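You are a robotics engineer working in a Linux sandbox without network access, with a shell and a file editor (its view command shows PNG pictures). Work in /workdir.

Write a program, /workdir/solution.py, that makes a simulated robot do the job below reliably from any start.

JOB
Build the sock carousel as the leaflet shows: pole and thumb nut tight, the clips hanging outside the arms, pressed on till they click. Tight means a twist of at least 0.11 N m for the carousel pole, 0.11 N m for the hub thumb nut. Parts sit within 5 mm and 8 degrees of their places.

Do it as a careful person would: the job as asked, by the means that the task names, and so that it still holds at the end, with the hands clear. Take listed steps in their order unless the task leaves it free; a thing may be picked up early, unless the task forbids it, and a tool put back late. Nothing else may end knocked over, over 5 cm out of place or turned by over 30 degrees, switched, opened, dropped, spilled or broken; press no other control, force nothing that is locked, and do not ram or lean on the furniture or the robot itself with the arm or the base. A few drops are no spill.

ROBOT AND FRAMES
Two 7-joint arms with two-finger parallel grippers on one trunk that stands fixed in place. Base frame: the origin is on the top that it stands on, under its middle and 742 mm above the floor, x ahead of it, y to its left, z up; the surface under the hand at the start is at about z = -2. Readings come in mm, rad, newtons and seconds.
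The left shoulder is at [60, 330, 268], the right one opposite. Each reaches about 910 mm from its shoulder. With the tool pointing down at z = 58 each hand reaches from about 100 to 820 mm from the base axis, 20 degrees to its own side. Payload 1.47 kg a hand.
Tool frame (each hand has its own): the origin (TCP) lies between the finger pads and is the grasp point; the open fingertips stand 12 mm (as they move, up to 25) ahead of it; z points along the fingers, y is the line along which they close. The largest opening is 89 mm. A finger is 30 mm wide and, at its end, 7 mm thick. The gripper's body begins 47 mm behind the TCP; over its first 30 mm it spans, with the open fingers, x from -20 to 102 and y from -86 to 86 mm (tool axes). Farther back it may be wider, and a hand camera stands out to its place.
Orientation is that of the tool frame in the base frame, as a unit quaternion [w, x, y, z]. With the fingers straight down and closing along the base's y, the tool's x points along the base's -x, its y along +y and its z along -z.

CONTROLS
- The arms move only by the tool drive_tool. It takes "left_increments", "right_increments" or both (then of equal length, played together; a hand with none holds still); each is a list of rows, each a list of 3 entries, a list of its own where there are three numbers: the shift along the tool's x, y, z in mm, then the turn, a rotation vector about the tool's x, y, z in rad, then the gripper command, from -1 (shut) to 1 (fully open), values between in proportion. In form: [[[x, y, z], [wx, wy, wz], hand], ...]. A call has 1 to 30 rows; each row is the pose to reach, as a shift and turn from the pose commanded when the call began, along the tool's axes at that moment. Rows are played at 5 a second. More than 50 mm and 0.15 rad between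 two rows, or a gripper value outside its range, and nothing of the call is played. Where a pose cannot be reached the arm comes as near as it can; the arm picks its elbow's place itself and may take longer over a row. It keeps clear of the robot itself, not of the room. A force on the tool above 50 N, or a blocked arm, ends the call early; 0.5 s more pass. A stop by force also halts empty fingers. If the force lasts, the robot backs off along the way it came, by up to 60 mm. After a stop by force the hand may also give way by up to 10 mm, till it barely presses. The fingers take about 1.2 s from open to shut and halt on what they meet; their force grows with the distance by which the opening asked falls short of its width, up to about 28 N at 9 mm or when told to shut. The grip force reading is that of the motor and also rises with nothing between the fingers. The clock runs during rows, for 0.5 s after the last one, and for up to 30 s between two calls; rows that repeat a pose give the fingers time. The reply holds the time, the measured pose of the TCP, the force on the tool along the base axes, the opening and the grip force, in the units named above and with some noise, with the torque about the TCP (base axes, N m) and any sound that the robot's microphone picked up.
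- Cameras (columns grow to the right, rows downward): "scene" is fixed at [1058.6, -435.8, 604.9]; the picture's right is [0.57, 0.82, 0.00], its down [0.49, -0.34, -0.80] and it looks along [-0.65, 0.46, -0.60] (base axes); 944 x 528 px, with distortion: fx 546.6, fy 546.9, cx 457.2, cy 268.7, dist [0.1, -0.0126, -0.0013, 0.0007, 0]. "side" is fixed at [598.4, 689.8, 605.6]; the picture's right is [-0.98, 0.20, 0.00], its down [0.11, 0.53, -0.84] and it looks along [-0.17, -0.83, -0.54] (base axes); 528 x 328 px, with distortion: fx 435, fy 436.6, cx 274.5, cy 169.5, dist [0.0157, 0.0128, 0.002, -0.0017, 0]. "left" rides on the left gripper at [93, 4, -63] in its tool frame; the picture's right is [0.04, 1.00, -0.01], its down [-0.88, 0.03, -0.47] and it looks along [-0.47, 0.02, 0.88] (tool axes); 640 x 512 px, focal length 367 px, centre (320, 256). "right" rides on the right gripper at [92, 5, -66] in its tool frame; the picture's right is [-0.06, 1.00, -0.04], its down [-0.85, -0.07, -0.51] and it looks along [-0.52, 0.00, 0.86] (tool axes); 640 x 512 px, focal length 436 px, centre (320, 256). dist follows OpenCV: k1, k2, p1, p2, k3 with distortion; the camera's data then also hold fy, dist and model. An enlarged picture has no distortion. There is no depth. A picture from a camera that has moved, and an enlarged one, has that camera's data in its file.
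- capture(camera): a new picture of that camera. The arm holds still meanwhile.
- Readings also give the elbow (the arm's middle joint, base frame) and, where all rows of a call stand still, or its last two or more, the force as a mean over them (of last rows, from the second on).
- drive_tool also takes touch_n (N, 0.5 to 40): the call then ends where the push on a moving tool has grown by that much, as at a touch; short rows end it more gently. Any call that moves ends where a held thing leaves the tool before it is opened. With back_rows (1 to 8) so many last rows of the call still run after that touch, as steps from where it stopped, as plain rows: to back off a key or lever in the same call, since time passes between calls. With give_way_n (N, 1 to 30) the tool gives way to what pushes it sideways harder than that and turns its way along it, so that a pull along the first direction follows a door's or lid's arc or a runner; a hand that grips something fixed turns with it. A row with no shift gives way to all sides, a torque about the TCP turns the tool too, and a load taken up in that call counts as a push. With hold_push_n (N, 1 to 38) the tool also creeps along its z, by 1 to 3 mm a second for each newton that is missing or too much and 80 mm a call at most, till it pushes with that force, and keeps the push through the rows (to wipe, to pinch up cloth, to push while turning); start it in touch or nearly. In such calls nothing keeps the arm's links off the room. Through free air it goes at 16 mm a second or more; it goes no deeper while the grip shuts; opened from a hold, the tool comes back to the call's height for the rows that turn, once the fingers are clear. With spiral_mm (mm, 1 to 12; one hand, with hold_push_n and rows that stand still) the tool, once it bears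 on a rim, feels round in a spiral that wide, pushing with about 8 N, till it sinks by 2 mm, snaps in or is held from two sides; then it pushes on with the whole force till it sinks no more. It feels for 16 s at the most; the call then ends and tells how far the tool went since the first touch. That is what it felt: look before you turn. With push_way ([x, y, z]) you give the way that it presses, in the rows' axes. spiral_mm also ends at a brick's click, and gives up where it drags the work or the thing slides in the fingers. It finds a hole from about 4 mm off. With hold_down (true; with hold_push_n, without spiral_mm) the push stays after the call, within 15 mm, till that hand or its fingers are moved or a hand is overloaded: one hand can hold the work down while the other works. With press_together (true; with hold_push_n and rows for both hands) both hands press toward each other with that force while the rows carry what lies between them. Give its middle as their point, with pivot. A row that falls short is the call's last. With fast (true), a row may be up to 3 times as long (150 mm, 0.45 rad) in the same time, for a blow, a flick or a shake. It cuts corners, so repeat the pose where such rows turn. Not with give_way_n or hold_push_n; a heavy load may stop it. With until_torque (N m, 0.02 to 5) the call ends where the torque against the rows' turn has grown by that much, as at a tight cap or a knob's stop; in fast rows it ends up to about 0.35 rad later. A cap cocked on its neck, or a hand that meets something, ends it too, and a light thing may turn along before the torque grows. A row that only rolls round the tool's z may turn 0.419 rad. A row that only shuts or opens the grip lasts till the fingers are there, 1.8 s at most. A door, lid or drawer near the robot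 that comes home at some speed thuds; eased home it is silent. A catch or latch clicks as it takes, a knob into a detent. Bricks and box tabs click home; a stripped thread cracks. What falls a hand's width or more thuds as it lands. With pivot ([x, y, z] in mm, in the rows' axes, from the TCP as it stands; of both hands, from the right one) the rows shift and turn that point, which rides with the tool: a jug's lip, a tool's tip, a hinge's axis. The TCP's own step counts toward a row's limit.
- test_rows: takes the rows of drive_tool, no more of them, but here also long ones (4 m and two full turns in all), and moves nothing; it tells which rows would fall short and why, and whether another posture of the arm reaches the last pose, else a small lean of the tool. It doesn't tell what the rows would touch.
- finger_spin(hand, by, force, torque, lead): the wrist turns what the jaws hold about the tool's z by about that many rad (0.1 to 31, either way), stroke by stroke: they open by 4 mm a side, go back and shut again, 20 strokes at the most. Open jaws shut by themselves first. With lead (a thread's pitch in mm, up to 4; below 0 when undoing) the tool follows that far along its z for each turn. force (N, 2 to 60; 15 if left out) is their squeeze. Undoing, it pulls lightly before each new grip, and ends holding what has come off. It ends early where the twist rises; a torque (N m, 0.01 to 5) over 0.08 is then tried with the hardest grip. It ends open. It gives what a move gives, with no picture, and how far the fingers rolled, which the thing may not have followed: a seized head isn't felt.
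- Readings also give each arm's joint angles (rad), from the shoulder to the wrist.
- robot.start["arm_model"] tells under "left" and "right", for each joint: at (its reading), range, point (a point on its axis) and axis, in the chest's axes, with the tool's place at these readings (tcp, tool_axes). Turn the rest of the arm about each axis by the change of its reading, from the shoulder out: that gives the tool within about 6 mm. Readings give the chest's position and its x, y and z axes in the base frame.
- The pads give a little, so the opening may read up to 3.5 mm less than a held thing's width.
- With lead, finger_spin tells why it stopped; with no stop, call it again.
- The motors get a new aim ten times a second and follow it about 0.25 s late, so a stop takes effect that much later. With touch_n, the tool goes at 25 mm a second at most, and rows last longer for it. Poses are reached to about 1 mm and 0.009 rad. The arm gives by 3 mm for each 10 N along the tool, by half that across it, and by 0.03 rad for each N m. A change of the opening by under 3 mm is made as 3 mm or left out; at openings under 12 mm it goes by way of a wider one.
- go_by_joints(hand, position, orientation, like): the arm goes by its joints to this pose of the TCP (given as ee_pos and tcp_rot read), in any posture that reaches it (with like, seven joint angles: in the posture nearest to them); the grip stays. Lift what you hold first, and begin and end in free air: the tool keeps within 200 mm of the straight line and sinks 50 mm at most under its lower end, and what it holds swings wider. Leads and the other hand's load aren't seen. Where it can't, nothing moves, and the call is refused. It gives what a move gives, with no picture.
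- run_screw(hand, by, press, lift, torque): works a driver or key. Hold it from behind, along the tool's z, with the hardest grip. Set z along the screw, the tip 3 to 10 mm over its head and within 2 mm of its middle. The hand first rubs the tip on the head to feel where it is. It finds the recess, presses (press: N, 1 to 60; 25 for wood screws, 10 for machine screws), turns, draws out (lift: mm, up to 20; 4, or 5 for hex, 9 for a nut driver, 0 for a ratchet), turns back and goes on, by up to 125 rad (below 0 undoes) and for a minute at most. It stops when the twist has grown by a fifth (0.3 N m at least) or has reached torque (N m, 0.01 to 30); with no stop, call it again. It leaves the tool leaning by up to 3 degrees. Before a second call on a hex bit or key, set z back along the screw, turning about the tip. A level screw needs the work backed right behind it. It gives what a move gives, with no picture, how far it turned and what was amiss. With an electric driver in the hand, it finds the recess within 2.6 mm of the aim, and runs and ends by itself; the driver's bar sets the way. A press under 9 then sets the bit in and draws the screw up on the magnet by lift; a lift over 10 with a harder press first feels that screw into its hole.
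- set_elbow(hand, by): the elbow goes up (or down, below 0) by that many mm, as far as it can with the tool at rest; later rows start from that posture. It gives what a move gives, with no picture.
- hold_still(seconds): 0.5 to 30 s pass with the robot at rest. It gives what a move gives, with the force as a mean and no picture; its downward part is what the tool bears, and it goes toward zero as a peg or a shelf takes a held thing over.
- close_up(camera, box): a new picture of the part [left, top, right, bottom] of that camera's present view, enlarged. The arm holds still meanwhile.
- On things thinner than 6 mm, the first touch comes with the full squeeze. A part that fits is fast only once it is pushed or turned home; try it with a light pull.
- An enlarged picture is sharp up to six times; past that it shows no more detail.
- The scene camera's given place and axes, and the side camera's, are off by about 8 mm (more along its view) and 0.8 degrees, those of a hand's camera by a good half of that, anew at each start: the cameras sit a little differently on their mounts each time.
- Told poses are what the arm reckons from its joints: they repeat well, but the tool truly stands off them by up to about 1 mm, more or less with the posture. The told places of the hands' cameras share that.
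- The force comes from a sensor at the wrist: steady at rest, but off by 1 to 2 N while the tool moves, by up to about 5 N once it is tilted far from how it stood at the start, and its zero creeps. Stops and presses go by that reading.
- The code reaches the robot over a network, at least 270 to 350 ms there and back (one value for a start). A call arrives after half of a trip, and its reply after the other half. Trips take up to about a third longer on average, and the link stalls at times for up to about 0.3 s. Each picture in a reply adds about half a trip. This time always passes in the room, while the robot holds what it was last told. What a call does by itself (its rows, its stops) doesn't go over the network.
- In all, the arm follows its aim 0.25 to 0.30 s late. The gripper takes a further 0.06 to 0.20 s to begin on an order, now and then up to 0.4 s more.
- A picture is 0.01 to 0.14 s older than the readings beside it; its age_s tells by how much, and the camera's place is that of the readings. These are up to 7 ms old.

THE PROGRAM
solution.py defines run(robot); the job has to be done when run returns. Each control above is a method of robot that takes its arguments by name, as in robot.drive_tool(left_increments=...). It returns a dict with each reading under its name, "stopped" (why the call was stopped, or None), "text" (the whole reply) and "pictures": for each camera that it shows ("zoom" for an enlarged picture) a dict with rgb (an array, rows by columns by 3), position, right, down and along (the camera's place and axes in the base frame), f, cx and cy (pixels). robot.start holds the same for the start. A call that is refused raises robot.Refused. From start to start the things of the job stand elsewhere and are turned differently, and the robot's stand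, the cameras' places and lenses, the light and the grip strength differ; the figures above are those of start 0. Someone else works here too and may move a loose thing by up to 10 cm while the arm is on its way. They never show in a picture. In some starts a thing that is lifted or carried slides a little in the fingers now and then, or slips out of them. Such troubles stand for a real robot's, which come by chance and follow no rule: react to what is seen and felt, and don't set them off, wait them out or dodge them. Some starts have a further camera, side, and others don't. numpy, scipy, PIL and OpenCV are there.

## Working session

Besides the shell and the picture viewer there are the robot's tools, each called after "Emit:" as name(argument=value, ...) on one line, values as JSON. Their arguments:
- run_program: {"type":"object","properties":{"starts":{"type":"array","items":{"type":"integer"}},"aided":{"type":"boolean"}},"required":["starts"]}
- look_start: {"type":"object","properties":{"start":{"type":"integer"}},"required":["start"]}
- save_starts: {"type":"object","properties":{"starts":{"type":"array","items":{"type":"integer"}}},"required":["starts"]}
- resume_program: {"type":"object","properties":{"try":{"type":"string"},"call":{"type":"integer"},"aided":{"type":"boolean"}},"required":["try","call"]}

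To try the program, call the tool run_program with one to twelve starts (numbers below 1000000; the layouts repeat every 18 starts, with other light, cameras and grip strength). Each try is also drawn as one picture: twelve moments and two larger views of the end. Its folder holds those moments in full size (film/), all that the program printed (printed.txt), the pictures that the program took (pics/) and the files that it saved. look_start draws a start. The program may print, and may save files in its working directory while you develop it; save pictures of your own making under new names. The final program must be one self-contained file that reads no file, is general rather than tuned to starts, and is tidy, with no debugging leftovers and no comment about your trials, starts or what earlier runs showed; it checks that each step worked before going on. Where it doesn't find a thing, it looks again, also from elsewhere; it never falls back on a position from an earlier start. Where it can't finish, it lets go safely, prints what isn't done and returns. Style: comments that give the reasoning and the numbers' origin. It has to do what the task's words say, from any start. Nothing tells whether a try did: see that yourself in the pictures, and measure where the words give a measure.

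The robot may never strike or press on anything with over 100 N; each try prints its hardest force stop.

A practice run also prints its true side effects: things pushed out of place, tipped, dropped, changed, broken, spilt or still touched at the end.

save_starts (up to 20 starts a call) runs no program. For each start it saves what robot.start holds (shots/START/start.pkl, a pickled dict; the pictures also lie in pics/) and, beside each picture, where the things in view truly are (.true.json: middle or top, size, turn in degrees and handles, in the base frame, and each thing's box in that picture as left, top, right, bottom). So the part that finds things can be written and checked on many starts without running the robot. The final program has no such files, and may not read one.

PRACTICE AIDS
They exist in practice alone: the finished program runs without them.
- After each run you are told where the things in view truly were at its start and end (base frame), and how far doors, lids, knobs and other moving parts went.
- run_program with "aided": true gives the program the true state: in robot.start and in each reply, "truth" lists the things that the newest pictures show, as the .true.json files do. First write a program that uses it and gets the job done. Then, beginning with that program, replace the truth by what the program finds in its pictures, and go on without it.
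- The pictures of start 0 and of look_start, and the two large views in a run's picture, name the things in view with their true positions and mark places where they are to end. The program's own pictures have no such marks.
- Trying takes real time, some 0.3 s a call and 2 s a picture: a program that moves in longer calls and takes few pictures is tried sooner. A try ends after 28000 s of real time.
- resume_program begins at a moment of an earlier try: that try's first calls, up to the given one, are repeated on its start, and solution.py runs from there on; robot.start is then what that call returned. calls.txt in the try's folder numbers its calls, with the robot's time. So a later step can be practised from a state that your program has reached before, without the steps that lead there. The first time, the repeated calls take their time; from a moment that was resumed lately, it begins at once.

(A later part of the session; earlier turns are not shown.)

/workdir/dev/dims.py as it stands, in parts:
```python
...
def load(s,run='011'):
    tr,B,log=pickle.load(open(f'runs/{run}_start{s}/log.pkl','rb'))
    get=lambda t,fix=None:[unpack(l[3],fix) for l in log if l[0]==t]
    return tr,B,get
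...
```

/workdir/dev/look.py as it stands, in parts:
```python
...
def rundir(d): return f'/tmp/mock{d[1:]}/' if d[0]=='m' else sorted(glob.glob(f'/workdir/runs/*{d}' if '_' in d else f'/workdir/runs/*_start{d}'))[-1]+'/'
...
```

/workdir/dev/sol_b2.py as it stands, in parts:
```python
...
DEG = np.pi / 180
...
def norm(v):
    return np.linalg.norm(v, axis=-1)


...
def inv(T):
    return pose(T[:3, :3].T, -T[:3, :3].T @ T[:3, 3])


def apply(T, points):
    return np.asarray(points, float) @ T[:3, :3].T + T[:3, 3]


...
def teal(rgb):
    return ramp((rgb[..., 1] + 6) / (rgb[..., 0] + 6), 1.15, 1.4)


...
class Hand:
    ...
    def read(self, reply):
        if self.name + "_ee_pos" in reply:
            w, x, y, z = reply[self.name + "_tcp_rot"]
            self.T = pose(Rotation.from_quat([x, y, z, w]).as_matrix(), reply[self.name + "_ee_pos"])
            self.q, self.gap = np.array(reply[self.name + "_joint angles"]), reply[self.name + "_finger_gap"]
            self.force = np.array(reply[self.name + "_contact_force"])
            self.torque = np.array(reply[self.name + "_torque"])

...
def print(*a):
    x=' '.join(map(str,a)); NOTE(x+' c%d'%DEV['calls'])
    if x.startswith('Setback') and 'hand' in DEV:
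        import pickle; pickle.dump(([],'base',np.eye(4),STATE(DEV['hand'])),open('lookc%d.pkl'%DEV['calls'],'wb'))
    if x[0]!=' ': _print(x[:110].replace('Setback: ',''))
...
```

```bash
cd /workdir && cat > dev/t_creep.py <<'E'
from look import *
import re,lib
lib_mk=lib.make_kinds
def state(d,n): return pickle.load(open(d+f'look{n}.pkl','rb'))
def rel(st,T):
    s=st['sc']['scale']; X=inv(st['sc']['board'])@T
    # head's inner bottom corners
    c=apply(X,np.array([[-7,-7,0],[-7,7,0]])*s); foot=apply(X,np.array([16,0,-44])*s)
    over=c[:,1]+49*s
    yaw=np.arctan2(X[0,0],-X[1,0])/DEG
    return 'x%4.0f over %4.1f %4.1f yaw%4.0f lean(out %4.1f side %4.1f) z %4.1f foot %4.1f'%(X[0,3]/s,*over,yaw,-np.arcsin(X[2,0])/DEG,np.arcsin(X[2,1])/DEG,c[:,2].mean()-46*s,foot[2])
for d in sorted(glob.glob('/workdir/runs/%s_start*/'%sys.argv[1])):
    if len(sys.argv)>2 and d[:-1].split('start')[1] not in sys.argv[2:]: continue
    L=open(d+'log.txt').read(); st=state(d,1)[3]
    ins=[int(n) for n in re.findall(r'inspect clip \d 0\.[4-9].* #(\d+)',L)]
    later=[state(d,n)[2] for n in ins]
    print(d[-12:],'scale %.3f'%st['sc']['scale'])
    for p in sorted([p for p in st['parts'] if p[0]=='clip'],key=lambda p:(inv(st['sc']['board'])@p[1])[0,3]):
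        n=[T for T in later if norm((T-p[1])[:3,3])<9]
        print('  ',rel(st,p[1]),'|',rel(st,n[0])[5:52] if n else '-')
E
./py dev/t_creep.py 028
```

```text
028_start72/ scale 0.974
   x 121 over  1.2 -1.4 yaw -11 lean(out  5.6 side  0.1) z -0.2 foot -0.2 |  over -0.4 -3.4 yaw -13 lean(out  3.6 side -0.1
   x 163 over  0.2  0.0 yaw  -1 lean(out  1.8 side  0.2) z -1.9 foot -0.7 |  over -0.5 -0.6 yaw  -1 lean(out -0.3 side  0.0
   x 205 over 15.3 15.2 yaw  -1 lean(out  0.7 side -0.5) z -0.2 foot  1.5 |  over 14.5 14.4 yaw  -0 lean(out  1.6 side -0.0
   x 236 over  1.9  1.0 yaw  -4 lean(out  4.9 side -0.7) z -0.6 foot -0.4 |  over  1.2  0.4 yaw  -3 lean(out  5.2 side  0.5
   x 282 over 15.3 15.3 yaw   0 lean(out  0.5 side  1.0) z -0.6 foot  1.2 |  over 14.6 14.7 yaw   0 lean(out  1.7 side  0.0
   x 320 over 15.3 15.7 yaw   2 lean(out  1.8 side -0.9) z -0.2 foot  1.1 |  over 14.6 14.7 yaw   0 lean(out  1.8 side -0.0
028_start76/ scale 0.926
   x 134 over  0.2 -4.7 yaw -22 lean(out -0.9 side  0.1) z -2.3 foot -0.1 |  over  0.1 -4.9 yaw -22 lean(out -1.0 side  0.3
   x 175 over -0.0  0.4 yaw   2 lean(out -0.1 side  0.9) z -2.2 foot -0.3 |  over -0.2  0.1 yaw   1 lean(out -0.6 side  0.2
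   x 205 over 15.1 15.1 yaw   0 lean(out  1.2 side -0.1) z  0.2 foot  1.6 |  over 14.4 14.5 yaw   0 lean(out  1.6 side  0.3
   x 243 over 15.1 15.1 yaw  -0 lean(out  1.3 side  1.0) z  0.2 foot  1.6 |  over 14.3 14.4 yaw   0 lean(out  2.3 side  0.1
   x 281 over 15.1 15.1 yaw  -0 lean(out  1.4 side  0.8) z  0.2 foot  1.6 |  over 14.4 14.5 yaw   0 lean(out  1.8 side  0.4
   x 332 over 12.9 16.3 yaw  15 lean(out  1.0 side  0.5) z -0.0 foot  1.5 | -
028_start77/ scale 0.931
   x 117 over  6.4  2.3 yaw -19 lean(out  5.4 side  0.2) z  0.7 foot  0.7 |  over  7.0  3.2 yaw -17 lean(out  6.0 side  0.0
   x 156 over -3.3  1.1 yaw  20 lean(out  5.2 side  0.1) z  0.0 foot  0.1 |  over -4.6  0.3 yaw  22 lean(out  2.3 side -0.4
   x 206 over 15.1 15.0 yaw  -0 lean(out  0.8 side -0.5) z  1.1 foot  2.7 |  over 14.4 14.4 yaw  -0 lean(out  1.7 side -0.0
   x 249 over -2.5  0.9 yaw  15 lean(out  1.8 side  1.7) z -0.9 foot  0.3 |  over -3.0  0.4 yaw  15 lean(out  5.5 side  0.2
   x 282 over 14.8 14.8 yaw  -0 lean(out  0.8 side  0.7) z  0.1 foot  1.7 |  over 14.4 14.5 yaw   0 lean(out  2.0 side  0.2
   x 320 over 14.9 14.8 yaw  -0 lean(out  1.7 side -0.5) z  0.1 foot  1.4 |  over 14.5 14.6 yaw   0 lean(out  1.8 side  0.3
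028_start78/ scale 0.945
   x 130 over 14.8 14.5 yaw  -1 lean(out  1.5 side -2.0) z -0.8 foot  0.5 |  over 13.8 13.8 yaw  -0 lean(out  1.8 side -0.4
   x 169 over 15.1 15.0 yaw  -0 lean(out  4.1 side  0.7) z  0.3 foot  0.8 |  over 13.8 13.9 yaw   0 lean(out  1.6 side -0.4
   x 207 over 15.2 15.2 yaw   0 lean(out  5.0 side -0.5) z  0.7 foot  0.9 |  over 13.8 13.8 yaw  -0 lean(out  1.9 side -0.0
   x 245 over 14.8 14.9 yaw   0 lean(out  2.9 side  0.8) z  0.1 foot  0.9 |  over 13.9 13.8 yaw  -0 lean(out  1.7 side -0.1
   x 290 over  2.7  5.0 yaw  10 lean(out  6.4 side  0.5) z -0.7 foot -1.0 |  over  2.3  4.7 yaw  10 lean(out  6.7 side -0.1
   x 333 over 14.5 15.1 yaw   3 lean(out  1.7 side  0.4) z -0.7 foot  0.6 | -
028_start79/ scale 0.966
   x 130 over  6.1  4.2 yaw  -8 lean(out  2.3 side -2.4) z -1.5 foot -0.4 |  over  6.2  4.8 yaw  -6 lean(out  6.8 side -0.6
   x 167 over 15.6 15.4 yaw  -1 lean(out  0.0 side -1.8) z -0.7 foot  1.2 |  over 15.2 15.2 yaw   0 lean(out  1.7 side -0.4
   x 205 over 15.8 15.9 yaw   0 lean(out  1.6 side -0.2) z -0.2 foot  1.2 |  over 15.3 15.3 yaw   0 lean(out  2.2 side  0.7
   x 241 over  3.5  1.6 yaw  -8 lean(out  3.4 side  0.2) z -1.4 foot -0.7 |  over  3.3  1.3 yaw  -8 lean(out  5.8 side  0.3
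   x 287 over  0.7 -2.8 yaw -15 lean(out -2.2 side  1.1) z -3.8 foot -1.0 |  over -0.0 -3.1 yaw -13 lean(out -3.4 side  0.2
   x 329 over 10.6  7.5 yaw -13 lean(out  0.7 side  4.0) z -0.9 foot  0.8 | -
028_start80/ scale 0.936
   x 128 over  0.5  0.7 yaw   1 lean(out  5.3 side -0.6) z -0.4 foot -0.3 |  over -0.5  0.2 yaw   3 lean(out  3.2 side  0.2
   x 168 over 15.1 15.0 yaw  -0 lean(out  1.3 side -0.1) z  0.1 foot  1.4 |  over 14.7 14.7 yaw  -0 lean(out  1.7 side -0.1
   x 220 over 11.3 11.9 yaw   3 lean(out  6.5 side  0.1) z  1.3 foot  1.1 | -
   x 253 over  2.7  4.3 yaw   7 lean(out  5.7 side  0.4) z  0.5 foot  0.5 |  over  3.1  4.3 yaw   5 lean(out  6.4 side  0.1
   x 282 over 15.1 15.0 yaw  -0 lean(out  0.6 side  0.1) z  0.6 foot  2.2 |  over 14.9 14.9 yaw   0 lean(out  1.7 side  0.2
   x 312 over  5.4  5.2 yaw  -1 lean(out  5.3 side  0.7) z  0.6 foot  0.7 |  over  5.4  5.4 yaw   0 lean(out  6.3 side  0.0
028_start81/ scale 0.945
   x 129 over 15.4 15.4 yaw  -0 lean(out  2.8 side  0.6) z  0.0 foot  0.9 |  over 14.9 14.9 yaw   0 lean(out  1.6 side  0.2
   x 172 over  4.8  2.6 yaw -10 lean(out  4.6 side  0.9) z  0.7 foot  0.9 |  over  4.9  3.1 yaw  -8 lean(out  6.3 side  0.0
   x 205 over 15.0 15.1 yaw   1 lean(out  0.9 side  0.0) z  0.1 foot  1.6 |  over 14.6 14.6 yaw  -0 lean(out  1.5 side  0.1
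   x 253 over  2.6  3.7 yaw   5 lean(out  2.4 side  2.0) z -1.6 foot -0.5 |  over  4.1  4.8 yaw   3 lean(out  6.2 side -0.2
   x 282 over -1.9  0.4 yaw  10 lean(out -0.7 side  1.1) z -2.3 foot -0.1 |  over -2.0  0.1 yaw   9 lean(out -1.8 side  0.0
   x 319 over 15.2 15.5 yaw   1 lean(out  1.4 side  0.1) z  0.1 foot  1.5 |  over 14.6 14.7 yaw   0 lean(out  1.7 side  0.1
028_start82/ scale 0.954
   x 130 over 15.1 15.2 yaw   0 lean(out  1.2 side -0.1) z  0.0 foot  1.5 |  over 14.3 14.4 yaw   0 lean(out  1.9 side  0.2
   x 164 over  2.8  4.8 yaw   8 lean(out  6.2 side -1.3) z  0.1 foot -0.1 |  over  2.8  4.5 yaw   7 lean(out  6.4 side  0.2
   x 207 over 15.1 15.0 yaw  -0 lean(out  1.2 side  0.1) z -0.1 foot  1.4 |  over 14.3 14.3 yaw   0 lean(out  1.7 side -0.0
   x 248 over  3.7  7.4 yaw  16 lean(out  6.8 side -0.7) z  0.1 foot -0.3 |  over  3.0  6.9 yaw  17 lean(out  8.1 side  0.2
   x 295 over  6.3  5.9 yaw  -2 lean(out  5.4 side  2.1) z -0.4 foot -0.4 |  over  6.1  6.0 yaw  -0 lean(out  7.2 side  0.3
   x 330 over -1.3  0.9 yaw  10 lean(out  4.9 side -0.1) z -0.8 foot -0.6 |  over -2.7 -0.5 yaw   9 lean(out  3.4 side  0.1
028_start83/ scale 0.974
   x 119 over  2.8 -1.1 yaw -17 lean(out  5.1 side -0.5) z -0.7 foot -0.6 |  over  2.9 -1.0 yaw -17 lean(out  5.3 side  0.0
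   x 168 over 16.0 16.1 yaw   1 lean(out  1.2 side  0.3) z -0.4 foot  1.1 |  over 15.7 15.7 yaw   0 lean(out  1.6 side -0.2
   x 206 over 16.0 16.1 yaw   0 lean(out  1.4 side -0.3) z -0.3 foot  1.1 |  over 15.7 15.7 yaw   0 lean(out  1.7 side -0.2
   x 243 over 15.7 16.4 yaw   3 lean(out  1.2 side -0.3) z -0.4 foot  1.1 |  over 15.9 15.9 yaw  -0 lean(out  1.8 side -0.0
   x 269 over -29.6 -26.9 yaw 169 lean(out -0.2 side  0.3) z -1.6 foot  0.5 | -
   x 320 over 16.1 16.0 yaw  -0 lean(out  1.4 side -0.2) z  0.5 foot  1.9 |  over 16.1 16.0 yaw  -0 lean(out  2.0 side -0.1
028_start84/ scale 0.949
   x 121 over -3.3  0.3 yaw  15 lean(out -1.5 side  0.0) z -3.0 foot -0.5 |  over -3.4  0.0 yaw  15 lean(out -2.0 side -0.3
   x 167 over 15.3 15.3 yaw  -0 lean(out  1.8 side  0.3) z -0.1 foot  1.1 |  over 14.8 14.8 yaw   0 lean(out  1.6 side -0.3
   x 200 over  2.8  1.7 yaw  -5 lean(out  5.1 side -0.6) z -0.5 foot -0.4 |  over  2.7  1.7 yaw  -4 lean(out  5.9 side -0.1
   x 243 over 15.3 15.2 yaw  -0 lean(out  1.8 side -0.1) z -0.2 foot  1.1 |  over 14.7 14.8 yaw   0 lean(out  1.8 side -0.5
   x 289 over  2.0  5.6 yaw  16 lean(out  6.6 side  0.9) z  0.0 foot -0.3 |  over  1.6  5.5 yaw  17 lean(out  6.9 side -0.1
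   x 320 over 15.5 15.3 yaw  -1 lean(out  0.5 side  0.4) z -0.6 foot  1.1 |  over 14.8 14.8 yaw   0 lean(out  1.8 side -0.2
028_start85/ scale 0.965
   x 140 over  3.0  0.4 yaw -11 lean(out  6.0 side  3.0) z  0.5 foot  0.4 |  over  3.1  1.1 yaw  -9 lean(out  5.3 side  0.2
   x 177 over  5.2  3.7 yaw  -7 lean(out  5.1 side -0.3) z  0.4 foot  0.5 |  over  5.4  3.8 yaw  -7 lean(out  6.0 side  0.2
   x 218 over  5.9  6.5 yaw   3 lean(out  2.1 side  0.7) z -0.2 foot  1.0 |  over  6.8  7.3 yaw   2 lean(out  6.8 side -0.4
   x 247 over  3.0  7.2 yaw  18 lean(out  2.9 side -1.2) z -0.4 foot  0.5 |  over  2.8  7.8 yaw  22 lean(out  7.5 side  0.0
   x 280 over -0.1  0.3 yaw   2 lean(out -3.6 side  0.3) z -3.4 foot  0.0 |  over  0.5  0.4 yaw  -0 lean(out -4.3 side -0.0
   x 337 over 15.2 12.9 yaw -10 lean(out  2.6 side  1.3) z  0.2 foot  1.1 | -
028_start86/ scale 0.972
   x 140 over 13.4 10.4 yaw -13 lean(out  5.0 side -0.6) z  0.6 foot  0.7 | -
   x 177 over 15.9 15.3 yaw  -3 lean(out  0.6 side  0.4) z -0.3 foot  1.4 | -
   x 205 over 15.5 15.5 yaw   0 lean(out  0.8 side -0.1) z -0.4 foot  1.2 |  over 15.4 15.3 yaw  -0 lean(out  1.7 side  0.7
   x 243 over 15.6 15.6 yaw  -0 lean(out  0.7 side  0.0) z -0.5 foot  1.2 |  over 15.5 15.6 yaw   0 lean(out  2.1 side -0.2
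   x 281 over 15.6 15.5 yaw  -0 lean(out  0.8 side  0.6) z -0.3 foot  1.3 |  over 15.4 15.3 yaw  -0 lean(out  1.9 side -0.0
   x 312 over -0.1  0.2 yaw   1 lean(out  0.2 side -1.2) z -2.3 foot -0.4 |  over -0.3  0.2 yaw   2 lean(out -0.4 side -0.0
```

```bash
cd /workdir && ./py dev/at.py 85 836 -300 34 50 0 1100; cp dev/m1.png dev/m2.png; for s in 76 78 79 86; do echo == $s; grep "found clip\|inspect clip\|Setback\|still there" runs/028_start$s/log.txt | awk '/inspect clip/{p=1} /found clip/||p' | cut -c1-130; done
```

```text
54
== 76
found clip 0.79 [696.5 -282.2 30.7] 1.00
found clip 0.78 [815.7 -278.2 30.6] 1.00
found clip 0.74 [767.3 -279.7 30.7] 1.00
found clip 0.74 [628.3 -301.4 28.7] 1.00
found clip 0.73 [732.1 -281.0 30.7] 1.00
found clip 0.70 [669.6 -298.4 28.6] 1.00
inspect clip 3 0.47 moved 81.0 3.05 [834.2 -318.9 4.6] up 0.17 #73 c846 E[  1.2  -1.9 -11.4] 80/90 yaw-30
  still there 0.10 30 [0.1 0.1 -0.1]
Setback: the clip has been moved. c849
inspect clip 3 0.74 moved 0.73 0.01 [767.2 -280.3 31.0] up 1.00 #74 c861 E[ 0.2 -0.3 -0. ] 2/2 yaw-30
  still there 0.75 104 [-0.2 0.2 -0.1]
inspect clip 3 0.79 moved 0.78 0.02 [731.9 -281.5 30.5] up 1.00 #79 c902 E[-0.1 -0.5 -0.5] 2/2 yaw-30
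  still there 0.76 101 [-0.1 0.6 0.2]
inspect clip 3 0.76 moved 0.69 0.01 [696.8 -282.7 30.8] up 1.00 #84 c947 E[-0.2 -0.7 -0.2] 2/2 yaw-31
  still there 0.77 103 [0.1 0.2 -0.2]
inspect clip 3 0.76 moved 0.42 0.02 [669.7 -298.7 28.7] up 1.00 #89 c991 E[ 0.7  0.3 -0.3] 1/1 yaw-30
  still there 0.81 138 [0.0 0.4 -0.1]
Setback: the fingers did not get the clip. c998
inspect clip 3 0.79 moved 0.21 0.01 [669.6 -298.9 28.9] up 1.00 #90 c1011 E[ 0.6 -0.9 -0.1] 1/1 yaw-30
  still there 0.86 113 [0.2 -0.2 -0.1]
Setback: the clip slipped out of the fingers. c1021
found clip 0.68 [401.6 -158.9 9.2] 0.33
inspect clip 3 0.73 moved 1.91 0.08 [402.0 -160.5 9.0] up 0.41 #92 c1080 E[ 0.  -0.5  0. ] 66/66 yaw-30
  still there 0.83 103 [-0.2 -0.1 -0.4]
inspect clip 3 0.75 moved 0.46 0.00 [628.8 -301.6 28.6] up 1.00 #97 c1124 E[-0.2 -0.6 -0.4] 1/1 yaw-31
  still there 0.83 105 [0.5 -0.0 0.1]
inspect clip 3 0.81 moved 23.7 3.04 [833.0 -317.7 15.8] up 0.00 #102 c1165 E[ 0.  -0.7 -0.2] 90/90 yaw-30
  still there 0.77 121 [0.2 0.2 -0.4]
inspect clip 3 0.86 moved 1.12 0.01 [398.9 17.3 419.4] up -0.01 #105 c1196 E[-0.1  0.3 -0.6] 91/90 yaw-31
  still there 0.80 112 [-0.0 0.3 0.4]
== 78
found clip 0.76 [700.8 -387.7 32.5] 1.00
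found clip 0.76 [665.2 -386.6 32.3] 1.00
found clip 0.75 [780.3 -401.6 30.8] 0.99
found clip 0.73 [737.3 -390.0 32.3] 1.00
found clip 0.71 [628.0 -386.1 31.8] 1.00
found clip 0.71 [820.3 -393.8 31.8] 1.00
inspect clip 3 0.72 moved 68.8 1.54 [817.9 -437.0 16.9] up -0.00 #83 c951 E[-0.1  1.  -0.1] 90/90 yaw41
  still there 0.80 46 [-0.0 0.2 -0.1]
inspect clip 3 0.85 moved 1.09 0.01 [506.8 16.3 420.1] up -0.01 #86 c982 E[-0.2  0.3  0.1] 90/90 yaw41
  still there 0.86 97 [-0.7 0.2 -0.1]
inspect clip 3 0.78 moved 1.29 0.01 [779.5 -401.9 31.8] up 0.99 #91 c1030 E[-0.5  1.1 -0.2] 7/6 yaw41
  still there 0.76 115 [0.2 -0.3 -0.2]
inspect clip 3 0.74 moved 1.25 0.03 [736.2 -391.3 32.3] up 1.00 #96 c1072 E[-0.8  0.7 -0.7] 2/2 yaw41
  still there 0.78 123 [0.2 0.0 0.1]
inspect clip 3 0.81 moved 1.48 0.05 [700.4 -389.8 32.6] up 1.00 #101 c1113 E[-0.6  0.2 -0.4] 2/2 yaw41
  still there 0.77 124 [-0.0 -0.4 -0.2]
inspect clip 3 0.77 moved 1.39 0.05 [664.3 -388.4 32.4] up 1.00 #106 c1156 E[-0.7  0.6 -0.6] 2/2 yaw41
  still there 0.77 133 [-0.2 -0.2 -0.0]
inspect clip 3 0.76 moved 1.09 0.03 [628.4 -386.9 32.4] up 1.00 #111 c1202 E[-0.6  0.1 -0.6] 2/2 yaw41
  still there 0.86 120 [-0.3 0.1 0.4]
== 79
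found clip 0.71 [649.1 -140.4 32.7] 1.00
found clip 0.70 [654.7 -103.5 32.8] 1.00
found clip 0.66 [672.9 -71.9 31.2] 1.00
found clip 0.65 [685.0 -29.8 30.2] 1.00
found clip 0.61 [652.3 -177.7 31.4] 1.00
found clip 0.48 [681.6 12.7 32.3] 1.00
inspect clip 3 0.34 moved 73.3 2.13 [718.8 24.6 8.7] up 0.02 #64 c726 E[-8.2  3.6 -1.3] 89/90 yaw154
Setback: the clip is not where it was. c726
found clip 0.68 [726.7 21.1 8.2] 0.02
inspect clip 3 0.76 moved 0.61 0.04 [685.7 -30.3 30.5] up 1.00 #65 c748 E[-0.3  0.7 -0.5] 3/3 yaw154
  still there 0.75 124 [0.0 0.1 0.0]
inspect clip 3 0.78 moved 1.12 0.04 [672.5 -71.6 32.0] up 0.99 #70 c789 E[-0.5  0.4  0. ] 6/6 yaw154
  still there 0.73 143 [0.0 -0.1 0.2]
inspect clip 3 0.84 moved 1.00 0.02 [655.2 -102.5 32.9] up 1.00 #75 c831 E[-0.8  1.5 -0.1] 2/2 yaw154
  still there 0.72 103 [0.6 -0.3 0.3]
inspect clip 3 0.78 moved 0.45 0.04 [649.0 -140.1 32.2] up 1.00 #80 c876 E[-1.  -0.1 -0.8] 2/2 yaw154
  still there 0.72 107 [0.1 0.1 0.6]
inspect clip 3 0.79 moved 1.54 0.09 [651.1 -176.0 32.2] up 0.99 #85 c922 E[ 0.1 -0.  -0.8] 7/7 yaw154
  still there 0.75 147 [0.0 -0.2 0.2]
inspect clip 3 0.73 moved 0.85 0.04 [726.7 21.3 9.1] up -0.00 #90 c965 E[-0.3  0.3 -0.9] 90/90 yaw154
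inspect clip 3 0.85 moved 1.66 0.01 [386.6 8.6 154.5] up 0.67 #91 c981 E[-0.4  0.6  0.5] 48/47 yaw154
  still there 0.78 105 [-0.0 -0.4 -0.6]
== 86
found clip 0.78 [626.9 -370.5 30.0] 1.00
found clip 0.73 [691.5 -376.2 30.1] 1.00
found clip 0.74 [792.7 -404.1 28.3] 1.00
found clip 0.70 [664.4 -372.9 30.2] 1.00
found clip 0.70 [728.3 -380.6 30.0] 1.00
found clip 0.67 [765.0 -385.0 30.1] 1.00
inspect clip 3 0.76 moved 0.40 0.03 [793.2 -404.4 28.0] up 1.00 #70 c815 E[-0.8  0.6  0. ] 0/0 yaw-86
  still there 0.80 118 [-0.0 0.3 0.4]
inspect clip 3 0.84 moved 0.22 0.02 [764.9 -384.9 30.1] up 1.00 #75 c855 E[-0.1  0.1  0.1] 2/2 yaw-86
  still there 0.73 102 [-0.1 0.3 0.3]
inspect clip 3 0.83 moved 0.49 0.03 [728.2 -380.3 30.3] up 1.00 #80 c896 E[-0.8  0.7  0.3] 2/2 yaw-86
  still there 0.73 104 [0.0 -0.0 0.1]
inspect clip 3 0.71 moved 0.70 0.02 [692.0 -376.2 30.5] up 1.00 #85 c940 E[ 0.  -0.2  0.5] 2/2 yaw-86
  still there 0.77 104 [0.2 0.1 0.0]
inspect clip 3 0.61 moved 70.1 1.56 [659.1 -416.2 14.6] up 0.01 #90 c988 E[-0.9 -0.2 -0.4] 90/90 yaw-86
  still there 0.86 93 [-0.2 -0.1 -0.1]
inspect clip 3 0.68 moved 68.7 1.49 [618.8 -412.9 14.3] up -0.01 #95 c1034 E[-0.2  0.1 -0.7] 90/90 yaw-86
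  still there 0.79 103 [0.2 -0.1 0.1]
```

View /workdir/dev/m2.png

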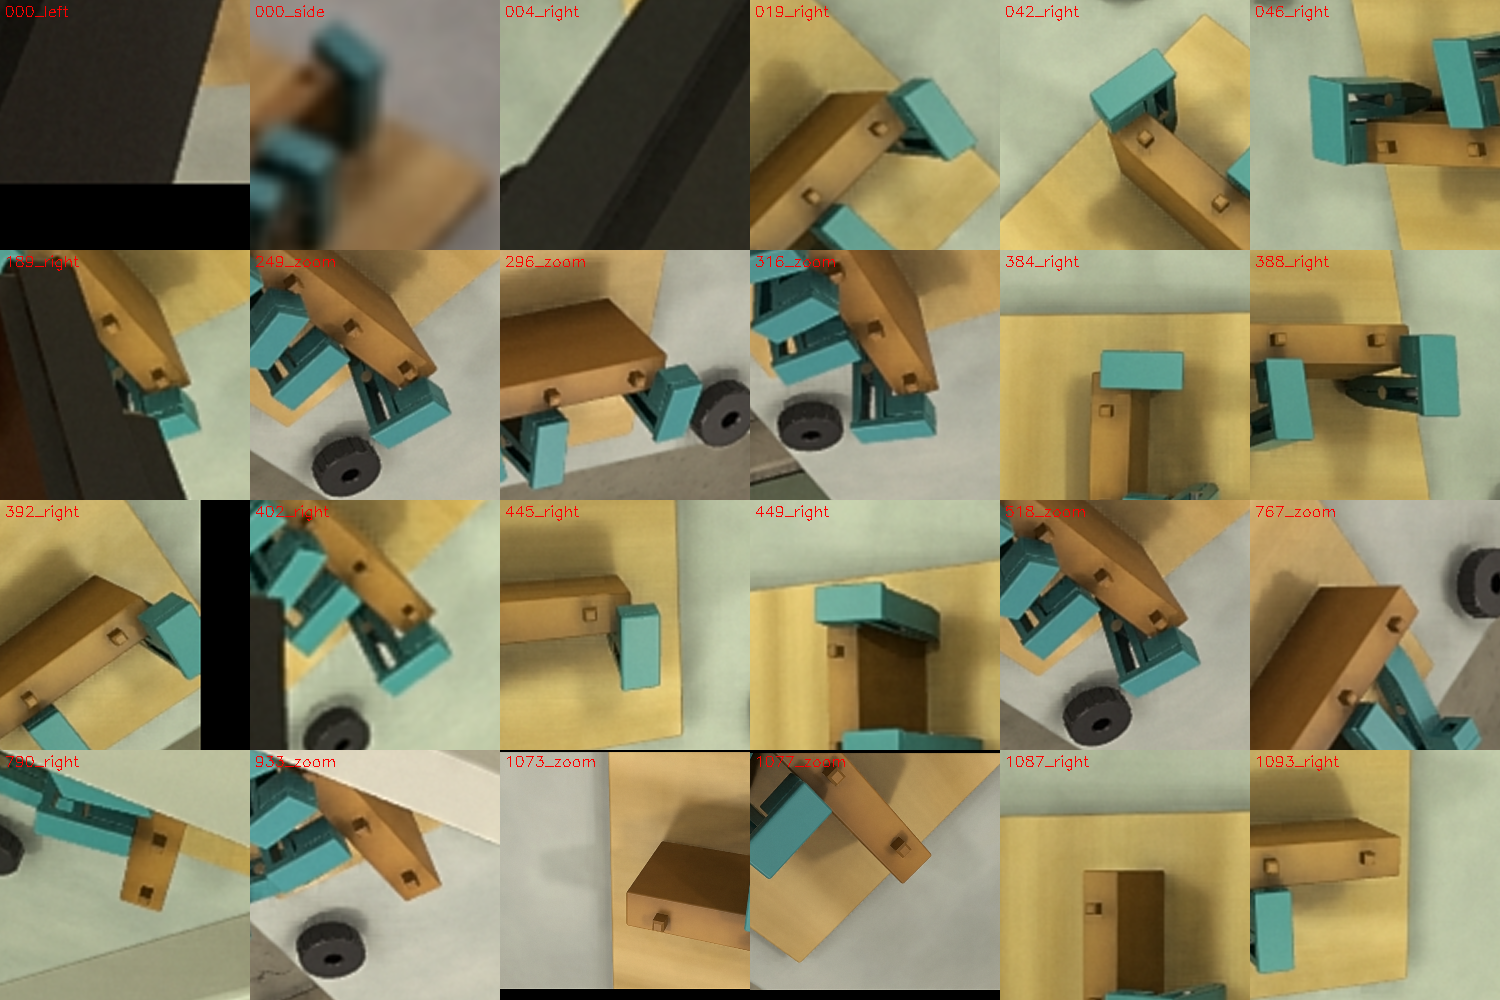

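```bash
cd /workdir && cat > dev/t_when.py <<'E'
from look import *
import json
# share of teal at the clip's head in each picture, over time
for s,p in ((76,(815.7,-278.2)),(78,(820.3,-393.8)),(79,(681.6,12.7)),(86,(626.9,-370.5)),(86,(664.4,-372.9)),(85,(836.6,-299.7)),(80,(685.2,-408))):
    d=rundir(str(s)); st=pickle.load(open(d+'look1.pkl','rb'))[3]; sc=st['sc']['scale']
    T=min((q[1] for q in st['parts'] if q[0]=='clip'),key=lambda T:norm(apply(T,(8,0,-15))[:2]-p))
    P=apply(T,np.array([[x,0,10] for x in (2,8,14)])*sc); out=[]
    for f in sorted(glob.glob(d+'/pics/*.json'),key=lambda f:int(f.split('/')[-1].split('_')[0])):
        j=json.load(open(f)); n=int(f.split('/')[-1].split('_')[0])
        if n>1000: break
        v=P-j['position']; z=v@j['along']
        if (z<30).any(): continue
        u=j['cx']+j['f']*(v@j['right'])/z; w=j['cy']+j['f']*(v@j['down'])/z
        if not((u>0)&(u<500)&(w>0)&(w<500)).all(): continue
        im=cv2.imread(f[:-4]+'png')[...,::-1]
        if u.max()>=im.shape[1] or w.max()>=im.shape[0]: continue
        out.append('%d%s'%(n,'+' if teal(im[w.astype(int),u.astype(int)].astype(float)).mean()>.7 else '-'))
    print(s,' '.join(out)); print(list(j.keys()) if s==80 else '')
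E
./py dev/t_when.py; grep -h "c63$\|c6[0-9]$\|c7[0-9]$" runs/028_start*/log.txt | head -3; for s in 76 78 79 80 86; do sed -n '63p;70p;100p;150p;200p;300p' runs/028_start$s/calls.txt | tr '\n' ' '; echo; done;  ./py dev/t_creep.py 027 | grep "start\|| -"
```

```text
76 0+ 0- 4+ 7+ 9+ 39+ 41+ 44+ 48+ 91+ 205- 208- 272+ 275+ 498- 501+ 707- 711- 774- 788- 837- 840- 895- 897- 899+ 902- 905+ 911- 913- 952- 993-

78 0+ 0+ 7+ 37+ 40+ 42+ 47+ 83+ 111+ 113+ 115+ 120+ 152+ 178+ 181+ 183+ 187+

79 0+ 7+ 9- 17- 19- 37+ 39+ 42+ 44- 49- 174- 240- 378- 442- 531- 695- 735- 769- 771- 774- 776- 778- 782- 784- 786- 788- 790- 793- 795- 801- 809+ 834- 876- 878- 895- 923- 925- 968- 970-

86 0- 0+ 4+ 7+ 9+ 40+ 45+ 48+ 50+ 58+ 94+ 113+ 117- 132+ 134+ 177+ 200+ 203+ 221+ 260+ 330+ 355+ 450- 453- 494- 627- 727- 730- 749- 770- 789- 808- 811- 862- 864- 882+ 885- 903- 919- 943- 947- 961- 986- 988-

86 0- 0+ 4- 7+ 9- 40+ 45+ 48+ 50+ 58+ 94+ 113+ 117+ 132+ 134+ 355+ 450+ 453- 521- 627+ 727- 730- 749- 770- 789- 864- 882- 885- 903- 919- 947- 961+ 986- 988- 992- 994- 998-

85 0- 4- 7+ 37+ 39+ 42+ 46+ 94+ 313+ 363+ 382- 384- 386- 390+ 402+ 441- 443- 445+ 447+ 449+ 452+ 546+ 549+ 786- 790-

80 0- 0+ 4+ 7+ 9+ 40+ 44+ 47+ 49+ 57+ 90+ 131+ 190- 193- 230- 305- 331- 334- 397- 400- 632- 656- 659+ 701- 704- 757- 772- 774- 777- 799- 803- 814- 840- 850- 858- 862- 865- 908- 910- 912- 914- 918- 923- 925- 927- 929- 931- 948- 952- 954- 956- 962- 967- 969-
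['position', 'right', 'down', 'along', 'f', 'cx', 'cy', 'age_s']
watcher scene 0.76 1989 [-4.7 -4.9 -1.1] 0.70 #1 c63
  watcher [-0.4 0.1 -0.1] 0.77 #2 c70
watcher scene 0.74 2222 [6.7 -0.0 8.7] 1.18 #1 c64
63 154.8 s go_by_joints 70 164.3 s close_up 100 211.5 s drive_tool 150 373.9 s close_up 200 446.1 s drive_tool 300 600.3 s go_by_joints 
63 146.7 s capture 70 158.1 s go_by_joints 100 212.1 s go_by_joints 150 323.9 s go_by_joints 200 448.5 s drive_tool 300 706.2 s drive_tool 
63 152.8 s close_up 70 165.6 s close_up 100 215.0 s drive_tool 150 406.5 s go_by_joints 200 472.7 s drive_tool 300 630.5 s drive_tool 
63 146.6 s close_up 70 159.1 s close_up 100 204.4 s drive_tool 150 374.0 s go_by_joints 200 443.1 s go_by_joints 300 598.6 s drive_tool 
63 158.5 s close_up 70 171.1 s close_up 100 222.3 s drive_tool 150 390.8 s go_by_joints 200 461.8 s drive_tool 300 609.1 s go_by_joints 
027_start54/ scale 0.975
027_start55/ scale 0.956
027_start56/ scale 0.968
   x 113 over 13.6 14.2 yaw   2 lean(out  3.5 side  1.2) z  0.0 foot  0.7 | -Traceback (most recent call last):
  File "/workdir/dev/t_creep.py", line 14, in <module>
    L=open(d+'log.txt').read(); st=state(d,1)[3]
                                   ~~~~~^^^^^
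  File "/workdir/dev/t_creep.py", line 4, in state
    def state(d,n): return pickle.load(open(d+f'look{n}.pkl','rb'))
                                       ~~~~^^^^^^^^^^^^^^^^^^^^^^^
FileNotFoundError: [Errno 2] No such file or directory: '/workdir/runs/027_start57/look1.pkl'
```

```bash
cd /workdir && sed -n '606,626p' runs/028_start81/log.txt | grep -v "refit\|swing" | cut -c1-150; ./py dev/at.py 81 421 -86 23 70 950 1400; cat src/k_look.py
```

```text
  seat clip fast 0.77 H -0.30 aside 0.49 angle 1.13 #77 c911 E[0.6 0.  0.2] 0/0 yaw-55
== done clip t 1683 real 4303
inspect clip 3 0.83 moved 2.43 0.08 [796.8 -313.9 34.7] up 0.99 #78 c920 E[-0.2  0.1 -0.3] 6/6 yaw-55
seize clip right cost 1.46 grasp [7.6 -6.6 30.6] [0.0 0.3 -1.0] [-0.0 1.0 0.3] w 28.4 tool z [0.2 0.1 -1.0]
  still there 0.76 112 [-0.0 -0.1 -0.1]
  shut [0.2 -0.4 0.6] gap 28.5 [1.5 1.3 2.3]
  hold clip 1 0 0.64 34 [0.3 0.0 0.2] 0.06 slid 0.67 31 [-0.7 0.1 1.5] 1.43
  held 0.64 [0.3 0.0 0.2] 0.06 #79 c929 E[-0.2 -0.9  0.3] 6/7 yaw-55
put clip 0.41 tool z [0.0 -0.3 -1.0] q [0.3 -0.2 -0.0 2.2 -0.3 1.2 1.9]
Setback: the clip slipped out of the fingers. c931
inspect clip 3 0.72 moved 0.51 0.02 [751.5 -306.0 35.3] up 1.00 #80 c1044 E[ 0.5 -1.  -0.7] 2/2 yaw-55
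seize clip right cost 1.21 grasp [7.6 -0.0 28.5] [0.0 0.0 -1.0] [-0.0 1.0 0.0] w 28.4 tool z [0.0 0.0 -1.0]
  still there 0.76 104 [0.0 -0.1 -0.0]
72
# --------------------------------------------------------------------------
# How the parts go together, and close looks at them.
# --------------------------------------------------------------------------

# In the leaflet's order. parent: the kind that a part goes on. seats: its places there.
# entry: how high over its seat it first meets the parent. inside: the height under which it is
# surely in and not on the rim. feel: the push (N) that finding the way in may take; only the arms'
# pegs are a tight fit. capture: how far apart tries may lie without missing the way in.
Joint = namedtuple("Joint", "parent seats entry inside feel capture")
JOINTS = {"pole": Joint("base", [shift(z=25.8)], 14.1, 7.5, 3.0, 1.7),
          "hub": Joint("pole", [shift(z=169.5)], 53.5, 3.0, 3.0, 1.1),
          "arm": Joint("hub", [turn(EZ, k * np.pi / 3) @ shift(18, 0, 20) for k in range(6)], 16.0, 12.5, 9.0, 0.9),
          "cover": Joint("pole", [shift(z=199.5)], 23.5, 3.0, 3.0, 0.9),
          "nut": Joint("pole", [shift(z=210.7)], 12.3, 10.7, 3.0, 1.1),
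          "clip": Joint("arm", [shift(88, 0, 10)], 7.0, 4.0, 4.0, 0.9)}


def levelled(T):
    return frame(T[:3, 3], EZ, T[:3, 0])


def free_seats(scene, kind):
    """The places that are still open to a part of this kind: (parent, seat), and their upright poses."""
    joint, seats = JOINTS[kind.name], []
    for parent, seat in itertools.product(scene.having(joint.parent, "fitted"), joint.seats):
        seat = pose(seat[:3, :3], seat[:3, 3] * scene.scale)
        if not any(part.parent is parent and norm((part.seat - seat)[:3, 3]) < 1 for part in scene.built()):
            seats += [(parent, twin) for twin in kind.twins(seat)]
    return seats, [levelled(parent.T @ seat) for parent, seat in seats]


def misfit(kind, seat, T):
    """How high a part at T stands over the seat, how far its middle is aside, and by what angle it is askew."""
    off = inv(seat) @ T
    return (off[2, 3], norm((apply(off, kind.shape.middle) - kind.shape.middle)[:2]),
            np.arccos(min(off[2, 2], 1)) if kind.round else apart(seat, T)[1])


def on_seat(kind, seat, T):
    height, aside, angle = misfit(kind, seat, T)
    return -6 < height < JOINTS[kind.name].entry + 3 and aside < 10 and angle < 15 * DEG


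def adopt(scene, kind, T):
    """If T is on a free seat, adds a part there. Tells whether it was."""
    for (parent, seat), goal in zip(*free_seats(scene, kind)):
        if on_seat(kind, goal, T):
            # The hub and the cover need no more than their weight to go home.
            part = Part(kind, T, "fast" if kind.name in ("hub", "cover") else "set")
            part.parent, part.seat = parent, seat
            scene.parts.append(part)
            note('adopted', kind.name, misfit(kind, goal, T))
            return True
    return False


def close_views(hand, point, radius, without, nearest=230):
    """Three enlarged pictures of a point, from as near as the arm gets."""
    views = []
    for distance in (nearest, 340, 480):
        if len(views) < 3:
            views += hand.look_round(point, distance, 3 - len(views), 55, radius, without)
    if len(views) < 2:
        raise Trouble("the camera can't get a view")
    return views


def inspect(hand, part):
    """Measures a part that lies loose or is in the other hand. A loose one that isn't there is struck off."""
    scene, kind = hand.scene, part.kind
    others, radius = scene.solids([part]), kind.shape.size / 2 + 14
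    views = close_views(hand, part.middle, radius, [part])
    guesses = [part.T] + [shift(*3 * way) @ part.T for way in (*np.eye(3), *-np.eye(3))]
    if part.state == "loose":
        guesses += [T for _, T in recognise(kind, views, scene.table, part.middle, radius, 3, 0.4, others)
                    if vacant(scene, kind, T, [part])]
    _, T = best_fit(views, kind.shape, guesses, 3, 0.4, others)
    # Each of the arm's postures has a small error of its own, so the cameras may give a little.
    T = fit(views, kind.shape, T, 1.2, 0.3, (3, 3, 3, 0.1, 0.1, 0.1), others, dict.fromkeys(views, 0.3))
    sure = support(views, kind.shape, T, 0.4, others)
    note('inspect', kind.name, len(views), sure, 'moved', *apart(T, part.T), apply(T, kind.shape.middle), 'up', T[2, 2], LOOK(views, kind, T))
    if sure > kind.proof:
        part.T = T
        return
    if part.state == "loose":
        scene.strike_off(part)
    raise Trouble(f"the {kind.name} is not where it was")


def search(hand, name, thorough):
    """Looks for a missing part: round where it was last seen, along the board, on the carousel, and all round."""
    scene, views, known = hand.scene, [], len(hand.scene.having(name))
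    hand.other.rest()
    if scene.last_seen is not None:
        point = np.append(scene.last_seen[:2], scene.table + 20)
        views += hand.look_round(point, 380, 5, 65)
        if not thorough:
            find_parts(scene, views, point, 200, scene.table, 0.1)
    if scene.lacks(name):
        views += tour(hand)
        if not thorough:
            find_parts(scene, views, scene.board[:3, 3], 500, scene.table, 0.1)
    for hub in scene.having("hub", "fitted") if scene.lacks(name) else ():
        find_parts(scene, hand.look_round(hub.middle, 300, 4, 55), hub.middle, 150, hub.middle[2] + 10, 0.1)
    if scene.lacks(name):
        views += tour(hand, [(-430, 30), (-380, 300), (-130, 430), (130, 430), (400, 300), (500, 30), (250, -120), (-50, -120)],
                      430, 78)
        find_parts(scene, views, scene.board[:3, 3], 700, scene.table)
    scene.sought = name
    if len(scene.having(name)) == known and not scene.having(name, "loose"):
        raise Trouble(f"a missing {name} is nowhere to be seen")


def turns_with_hub(part):
    return part.kind.name in ("hub", "arm", "clip")


def carousel_terms(scene, views, place, hiding=()):
    """The fitted parts in each of the views, for align; place(part, x) is a part's pose."""
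    return [(view, part.kind.shape, lambda x, part=part: place(part, x), [*scene.solids([part]), *hiding])
            for part in scene.parts if part.state == "fitted" for view in views]


def agreement(scene, views, hiding=()):
    """The share of the fitted parts' edges that the views bear out."""
    counts = [edge_counts(views, part.kind.shape, part.T, 0.6, [*scene.solids([part]), *hiding])
              for part in scene.parts if part.state == "fitted"]
    return sum(met for met, _ in counts) / max(sum(total for _, total in counts if total > 8), 8)


def refit_carousel(scene, views, sigma, first, slack=None, hiding=()):
    """Fits the carousel as a whole: it may have shifted, and the hub with all that it carries may have turned and rocked."""
    pivot = shift(*(scene.having("hub", "fitted") + scene.built())[0].middle)

    def place(part, x):
        return pivot @ pose(rot(x[3:] * turns_with_hub(part)), x[:3]) @ inv(pivot) @ part.T

    x = align(carousel_terms(scene, views, place, hiding), sigma, narrowing(first, 0.35), slack)
    for part in scene.built():
        part.T = place(part, x)
    note('  refit', x[:3], x[3:] / DEG, [agreement(scene, [view], hiding) for view in views])


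def find_turn(scene, views, hiding=()):
    """Finds how far the hub has spun, to 2 degrees, from its sockets and from where arms stand out."""
    for hub in scene.having("hub", "fitted"):
        riders, angles = [part for part in scene.built() if turns_with_hub(part)], np.arange(0, 360, 2) * DEG
        spins = [shift(*hub.middle) @ turn(EZ, angle) @ shift(*-hub.middle) for angle in angles]
        others, arms = [*scene.solids(riders), *hiding], scene.having("arm", "fast", "fitted")

        def evidence(part, count, within, cover):
            # Chance alone bears out up to 0.4 of the edges.
            return [np.dot(edge_counts(views, part.kind.shape, S @ part.T, within, others + cover), (1, -0.4)) for S in spins[:count]]

        score = np.tile(evidence(hub, 30, 0.8, []), 6) * (len(arms) < 4) - 6 * np.sqrt(np.abs(wrap(angles)))
        first = evidence(arms[0], 180, 1.3, hub.solids()) if arms else None
        for arm in arms:
            score += np.roll(first, round((azimuth(arms[0].seat[:, 3]) - azimuth(arm.seat[:, 3])) / angles[1]))
        note('  turn', wrap(angles[score.argmax()]) / DEG, score.max() - np.sort(score[np.abs(wrap(angles - angles[score.argmax()])) > 0.1])[-1])
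        for part in riders:
            part.T = spins[score.argmax()] @ part.T


def find_carousel(hand, views):
    """Fits the carousel to the hand's views. Tells whether they agree with it."""
    scene = hand.scene
    # A pole that has just come is all that shows up there.
    if scene.having("pole", "set", "fast"):
        return True
    before = [(part, part.T) for part in scene.built()]
    for first in (3, 7):
        if first > 3 or not scene.having("nut", "fitted"):
            find_turn(scene, views)
        refit_carousel(scene, views, (5, 5, 1, 0.03, 0.03, 0.2), first)
        if agreement(scene, views) > (0.4 if first > 3 else 0.5):
            return True
    for part, T in before:
        part.T = T
    return False


def swing_arms(scene, views):
    """An arm has some play in its socket, which makes millimetres at its pin."""
    for arm in scene.having("arm", "fitted"):
        clips = [part for part in scene.built() if part.parent is arm]
        guesses = [arm.parent.T @ arm.seat @ turn(EZ, angle * DEG) for angle in range(-8, 9, 2)]
        sure, T = best_fit(views, arm.kind.shape, guesses, 1.8, 0.5, scene.solids([arm]), (0.3, 1, 1, FIXED, 0.02, 0.02), True)
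        note('  swing', sure, azimuth((inv(guesses[4]) @ T)[:, 0]) / DEG, apply(inv(arm.T) @ T, 85 * EX) - 85 * EX)
        if sure > 0.35:
            arm.T = T
        for clip in clips:
            if clip.state == "fitted":
                clip.T = arm.T @ clip.seat


def measure_carousel(hand):
    """Measures where the carousel stands now, and checks the part that came last."""
    scene, (base,), built = hand.scene, hand.scene.having("base"), hand.scene.built()
    # Only the clips need the arms' far ends in the picture.
    wide = bool(scene.having("nut", "fast", "fitted") + scene.having("clip", "fitted"))
    for attempt in range(2):
        top = np.append(base.T[:2, 3], max(s.high[2] for part in built for s in part.solids()) - 30)
        views = close_views(hand, top, 135 if wide else 70, built, 270 if wide else 230)
        if find_carousel(hand, views):
            break
        if attempt:
            raise Trouble("the carousel is not as it was")
        # It has been shifted by more than a fit bridges, so look for its base from higher up.
        move = shift(*(find_base(scene, hand.look_round(base.T[:3, 3], 480, 4, 55, without=built)) - base.T)[:3, 3])
        for part in built:
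            part.T = move @ part.T
    if wide:
        swing_arms(scene, views)
    for part in built:
        if part.state != "fitted":
            check_seat(scene, views, part)
    # A part that has gone missing may have stayed on a seat.
    for kind in (scene.kinds[name] for name in JOINTS if scene.lacks(name)):
        for seat in free_seats(scene, kind)[1][::len(kind.twins(np.eye(4)))]:
            sure, T = fit_on_seat(kind, views, seat, scene.solids())
            if sure > kind.proof + 0.1 and scene.lacks(kind.name):
                adopt(scene, kind, T)
    # Keep the fixed cameras true to the top of the carousel as it grows.
    for watcher in scene.watchers if not wide and all(part.state == "fitted" for part in built) else ():
        view = watcher.snap(top, 80, hand)
        refit_carousel(scene, [view], [FIXED] * 6, 4, {view: 1.5})
        note('  watcher', view.eye - watcher.whole.eye, agreement(scene, [view]), LOOK([view], built[-1].kind, built[-1].T))
        if agreement(scene, [view]) > 0.45:
            watcher.whole.T = view.T


def fit_on_seat(kind, views, seat, others, likely=()):
    """The support and the pose of a part that is somewhere on its way down to the seat."""
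    entry = JOINTS[kind.name].entry
    guesses = [*likely] + [shift(z=z) @ seat for z in np.linspace(0, entry, int(entry / 4) + 2)]
    if kind.name == "hub":
        guesses += [seat @ turn(EZ, angle * DEG) for angle in (15, 30, 45)]
    if kind.name == "arm":
        guesses += [seat @ turn(EZ, angle * DEG) for angle in (-4, 4)]
    if kind.name == "pole":
        # Until it is screwed on, it leans by a few degrees.
        guesses += [shift(z=4) @ seat @ turn(heading(angle * DEG), lean * DEG) for angle in range(0, 360, 45) for lean in (1.5, 4)]
    return best_fit(views, kind.shape, guesses, 3, 0.5, others, (3, 3, 3, 0.05, 0.05, 0.1), True)


def check_seat(scene, views, part):
    """Sees whether a part is down in its place, still stands high on it, or isn't there."""
    kind, seat = part.kind, part.parent.T @ part.seat
    sure, T = fit_on_seat(kind, views, seat, scene.solids([part]), [part.T])
    height, aside, angle = misfit(kind, seat, T)
    note('  seat', kind.name, part.state, sure, 'H', height, 'aside', aside, 'angle', angle / DEG, LOOK(views, kind, T))
    if sure < 0.8 * kind.proof or not on_seat(kind, seat, T):
        scene.strike_off(part)
        raise Trouble(f"the {kind.name} is not on its seat")
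    part.T = T
    if part.state == "fast":
        # Within the 5 mm and 8 degrees that the job allows. The shiny pole's height is the least sure.
        if height > (4.5 if kind.name == "pole" else 2.5) or aside > 5 or angle > 7 * DEG:
            part.state = "loose" if kind.name in ("hub", "cover") else "set"
            raise Trouble(f"the {kind.name} is not right down")
        part.state, part.T = "fitted", frame(seat[:3, 3], EZ, T[:3, 0]) if kind.round else seat
        if kind.round:
            refit_carousel(scene, views, (5, 5, 1, 0.03, 0.03, 0.2), 2)


def look_at_load(hand):
    shape = hand.load.kind.shape
    return hand.snap(apply(hand.T @ hand.hold, shape.middle), shape.size / 2 + 18)


def check_hold(hand, views, slack=None):
    """Sees how the part sits in the fingers. The pads fix it across the jaws, but it may have slid or
    swung between them. The first of the views is the hand's own. With slack, the cameras are held
    to the carousel, so that the part is measured against that."""
    kind, others, before = hand.load.kind, hand.scene.solids(), hand.T @ hand.hold
    pads, end = apply(hand.T, (tip_reach(hand.gap) - 6) * EZ), before[:3, 3]
    sight = unit(end - views[0].eye)
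    pads = frame(pads, np.cross(np.cross(hand.T[:3, 1], sight), hand.T[:3, 1]), np.cross(hand.T[:3, 1], sight))
    # A shift along the line of sight or a swing toward the camera shows only from another side.
    second = any(norm(np.cross(sight, unit(end - view.eye))) > 0.35 and len(kind.shape.visible(view, before, others)[0]) > 14
                 for view in views[1:])
    small = (0.6, 0.6, 0.6, 0.01, 0.02, 0.01) if second else (0.6, 0.6, 0.04, 0.005, 0.001, 0.005)

    def fitted(guess, first, sigma, anchors=()):
        def place(x):
            return nudged(pads, x) @ inv(pads) @ guess

        terms = [(view, kind.shape, place, others) for view in views]
        T = place(align([*terms, *anchors], sigma, narrowing(first, 0.3), slack if anchors else None))
        met, total = edge_counts(views, kind.shape, T, 0.35, others)
        # Of poses that fit alike, the one that has moved least is the likeliest.
        return met / total - 0.004 * norm(apply(T - before, kind.shape.core)).mean(), total - met, T

    sure, missed, T = fitted(before, 1.8, small)
    slid = max((fitted(pads @ shift(x, 0, z) @ turn(EY, angle * DEG) @ inv(pads) @ before, 3.5, (4, 0.6, 4, 0.01, 0.16, 0.01))
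                for x, z in ((0, 0), (5, 0), (-5, 0), (0, 5), (0, -5)) for angle in (0, -10, 10)), key=lambda found: found[0])
    has_slid = slid[0] > max(sure + (0.07 if second else 0.25), 0.4) and slid[1] < missed - 2
    note('  hold', kind.name, len(views), int(second), sure, int(missed), (inv(hand.T) @ T - hand.hold)[:3, 3], apart(T, before)[1] / DEG, 'SLID' if has_slid else 'slid', slid[0], int(slid[1]), (inv(hand.T) @ slid[2] - hand.hold)[:3, 3], apart(slid[2], before)[1] / DEG)
    if has_slid:
        sure, _, T = slid
    if slack:
        hiding = placed(kind.solids, T)
        sure, _, T = fitted(T, 1.0, small, carousel_terms(hand.scene, views, lambda part, x: part.T, hiding))
    note('  held', sure, (inv(hand.T) @ T - hand.hold)[:3, 3], apart(T, before)[1] / DEG, LOOK(views, kind, T))
    # Against a background of its own colour the part can't be made out; then it is taken to sit as it did.
    if sure > 0.3:
        hand.hold = inv(hand.T) @ T


def line_up(hand):
    """Measures the held part and the carousel in the same pictures, so that the cameras' and the arm's errors cancel."""
    scene, hiding = hand.scene, hand.load_solids()
    own, point = look_at_load(hand), (hand.T @ hand.hold)[:3, 3] - 10 * EZ
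    slack = {own: 0.3, **{watcher.snap(point, 75, hand): 1.0 for watcher in scene.watchers}}
    if not scene.having("nut", "fitted"):
        find_turn(scene, list(slack), hiding)
    refit_carousel(scene, list(slack), (FIXED, FIXED, FIXED, 0.003, 0.003, 0.03), 2.5, slack, hiding)
    slack = {view: give for view, give in slack.items() if view is own or agreement(scene, [view], hiding) > 0.35}
    check_hold(hand, list(slack), slack)
```

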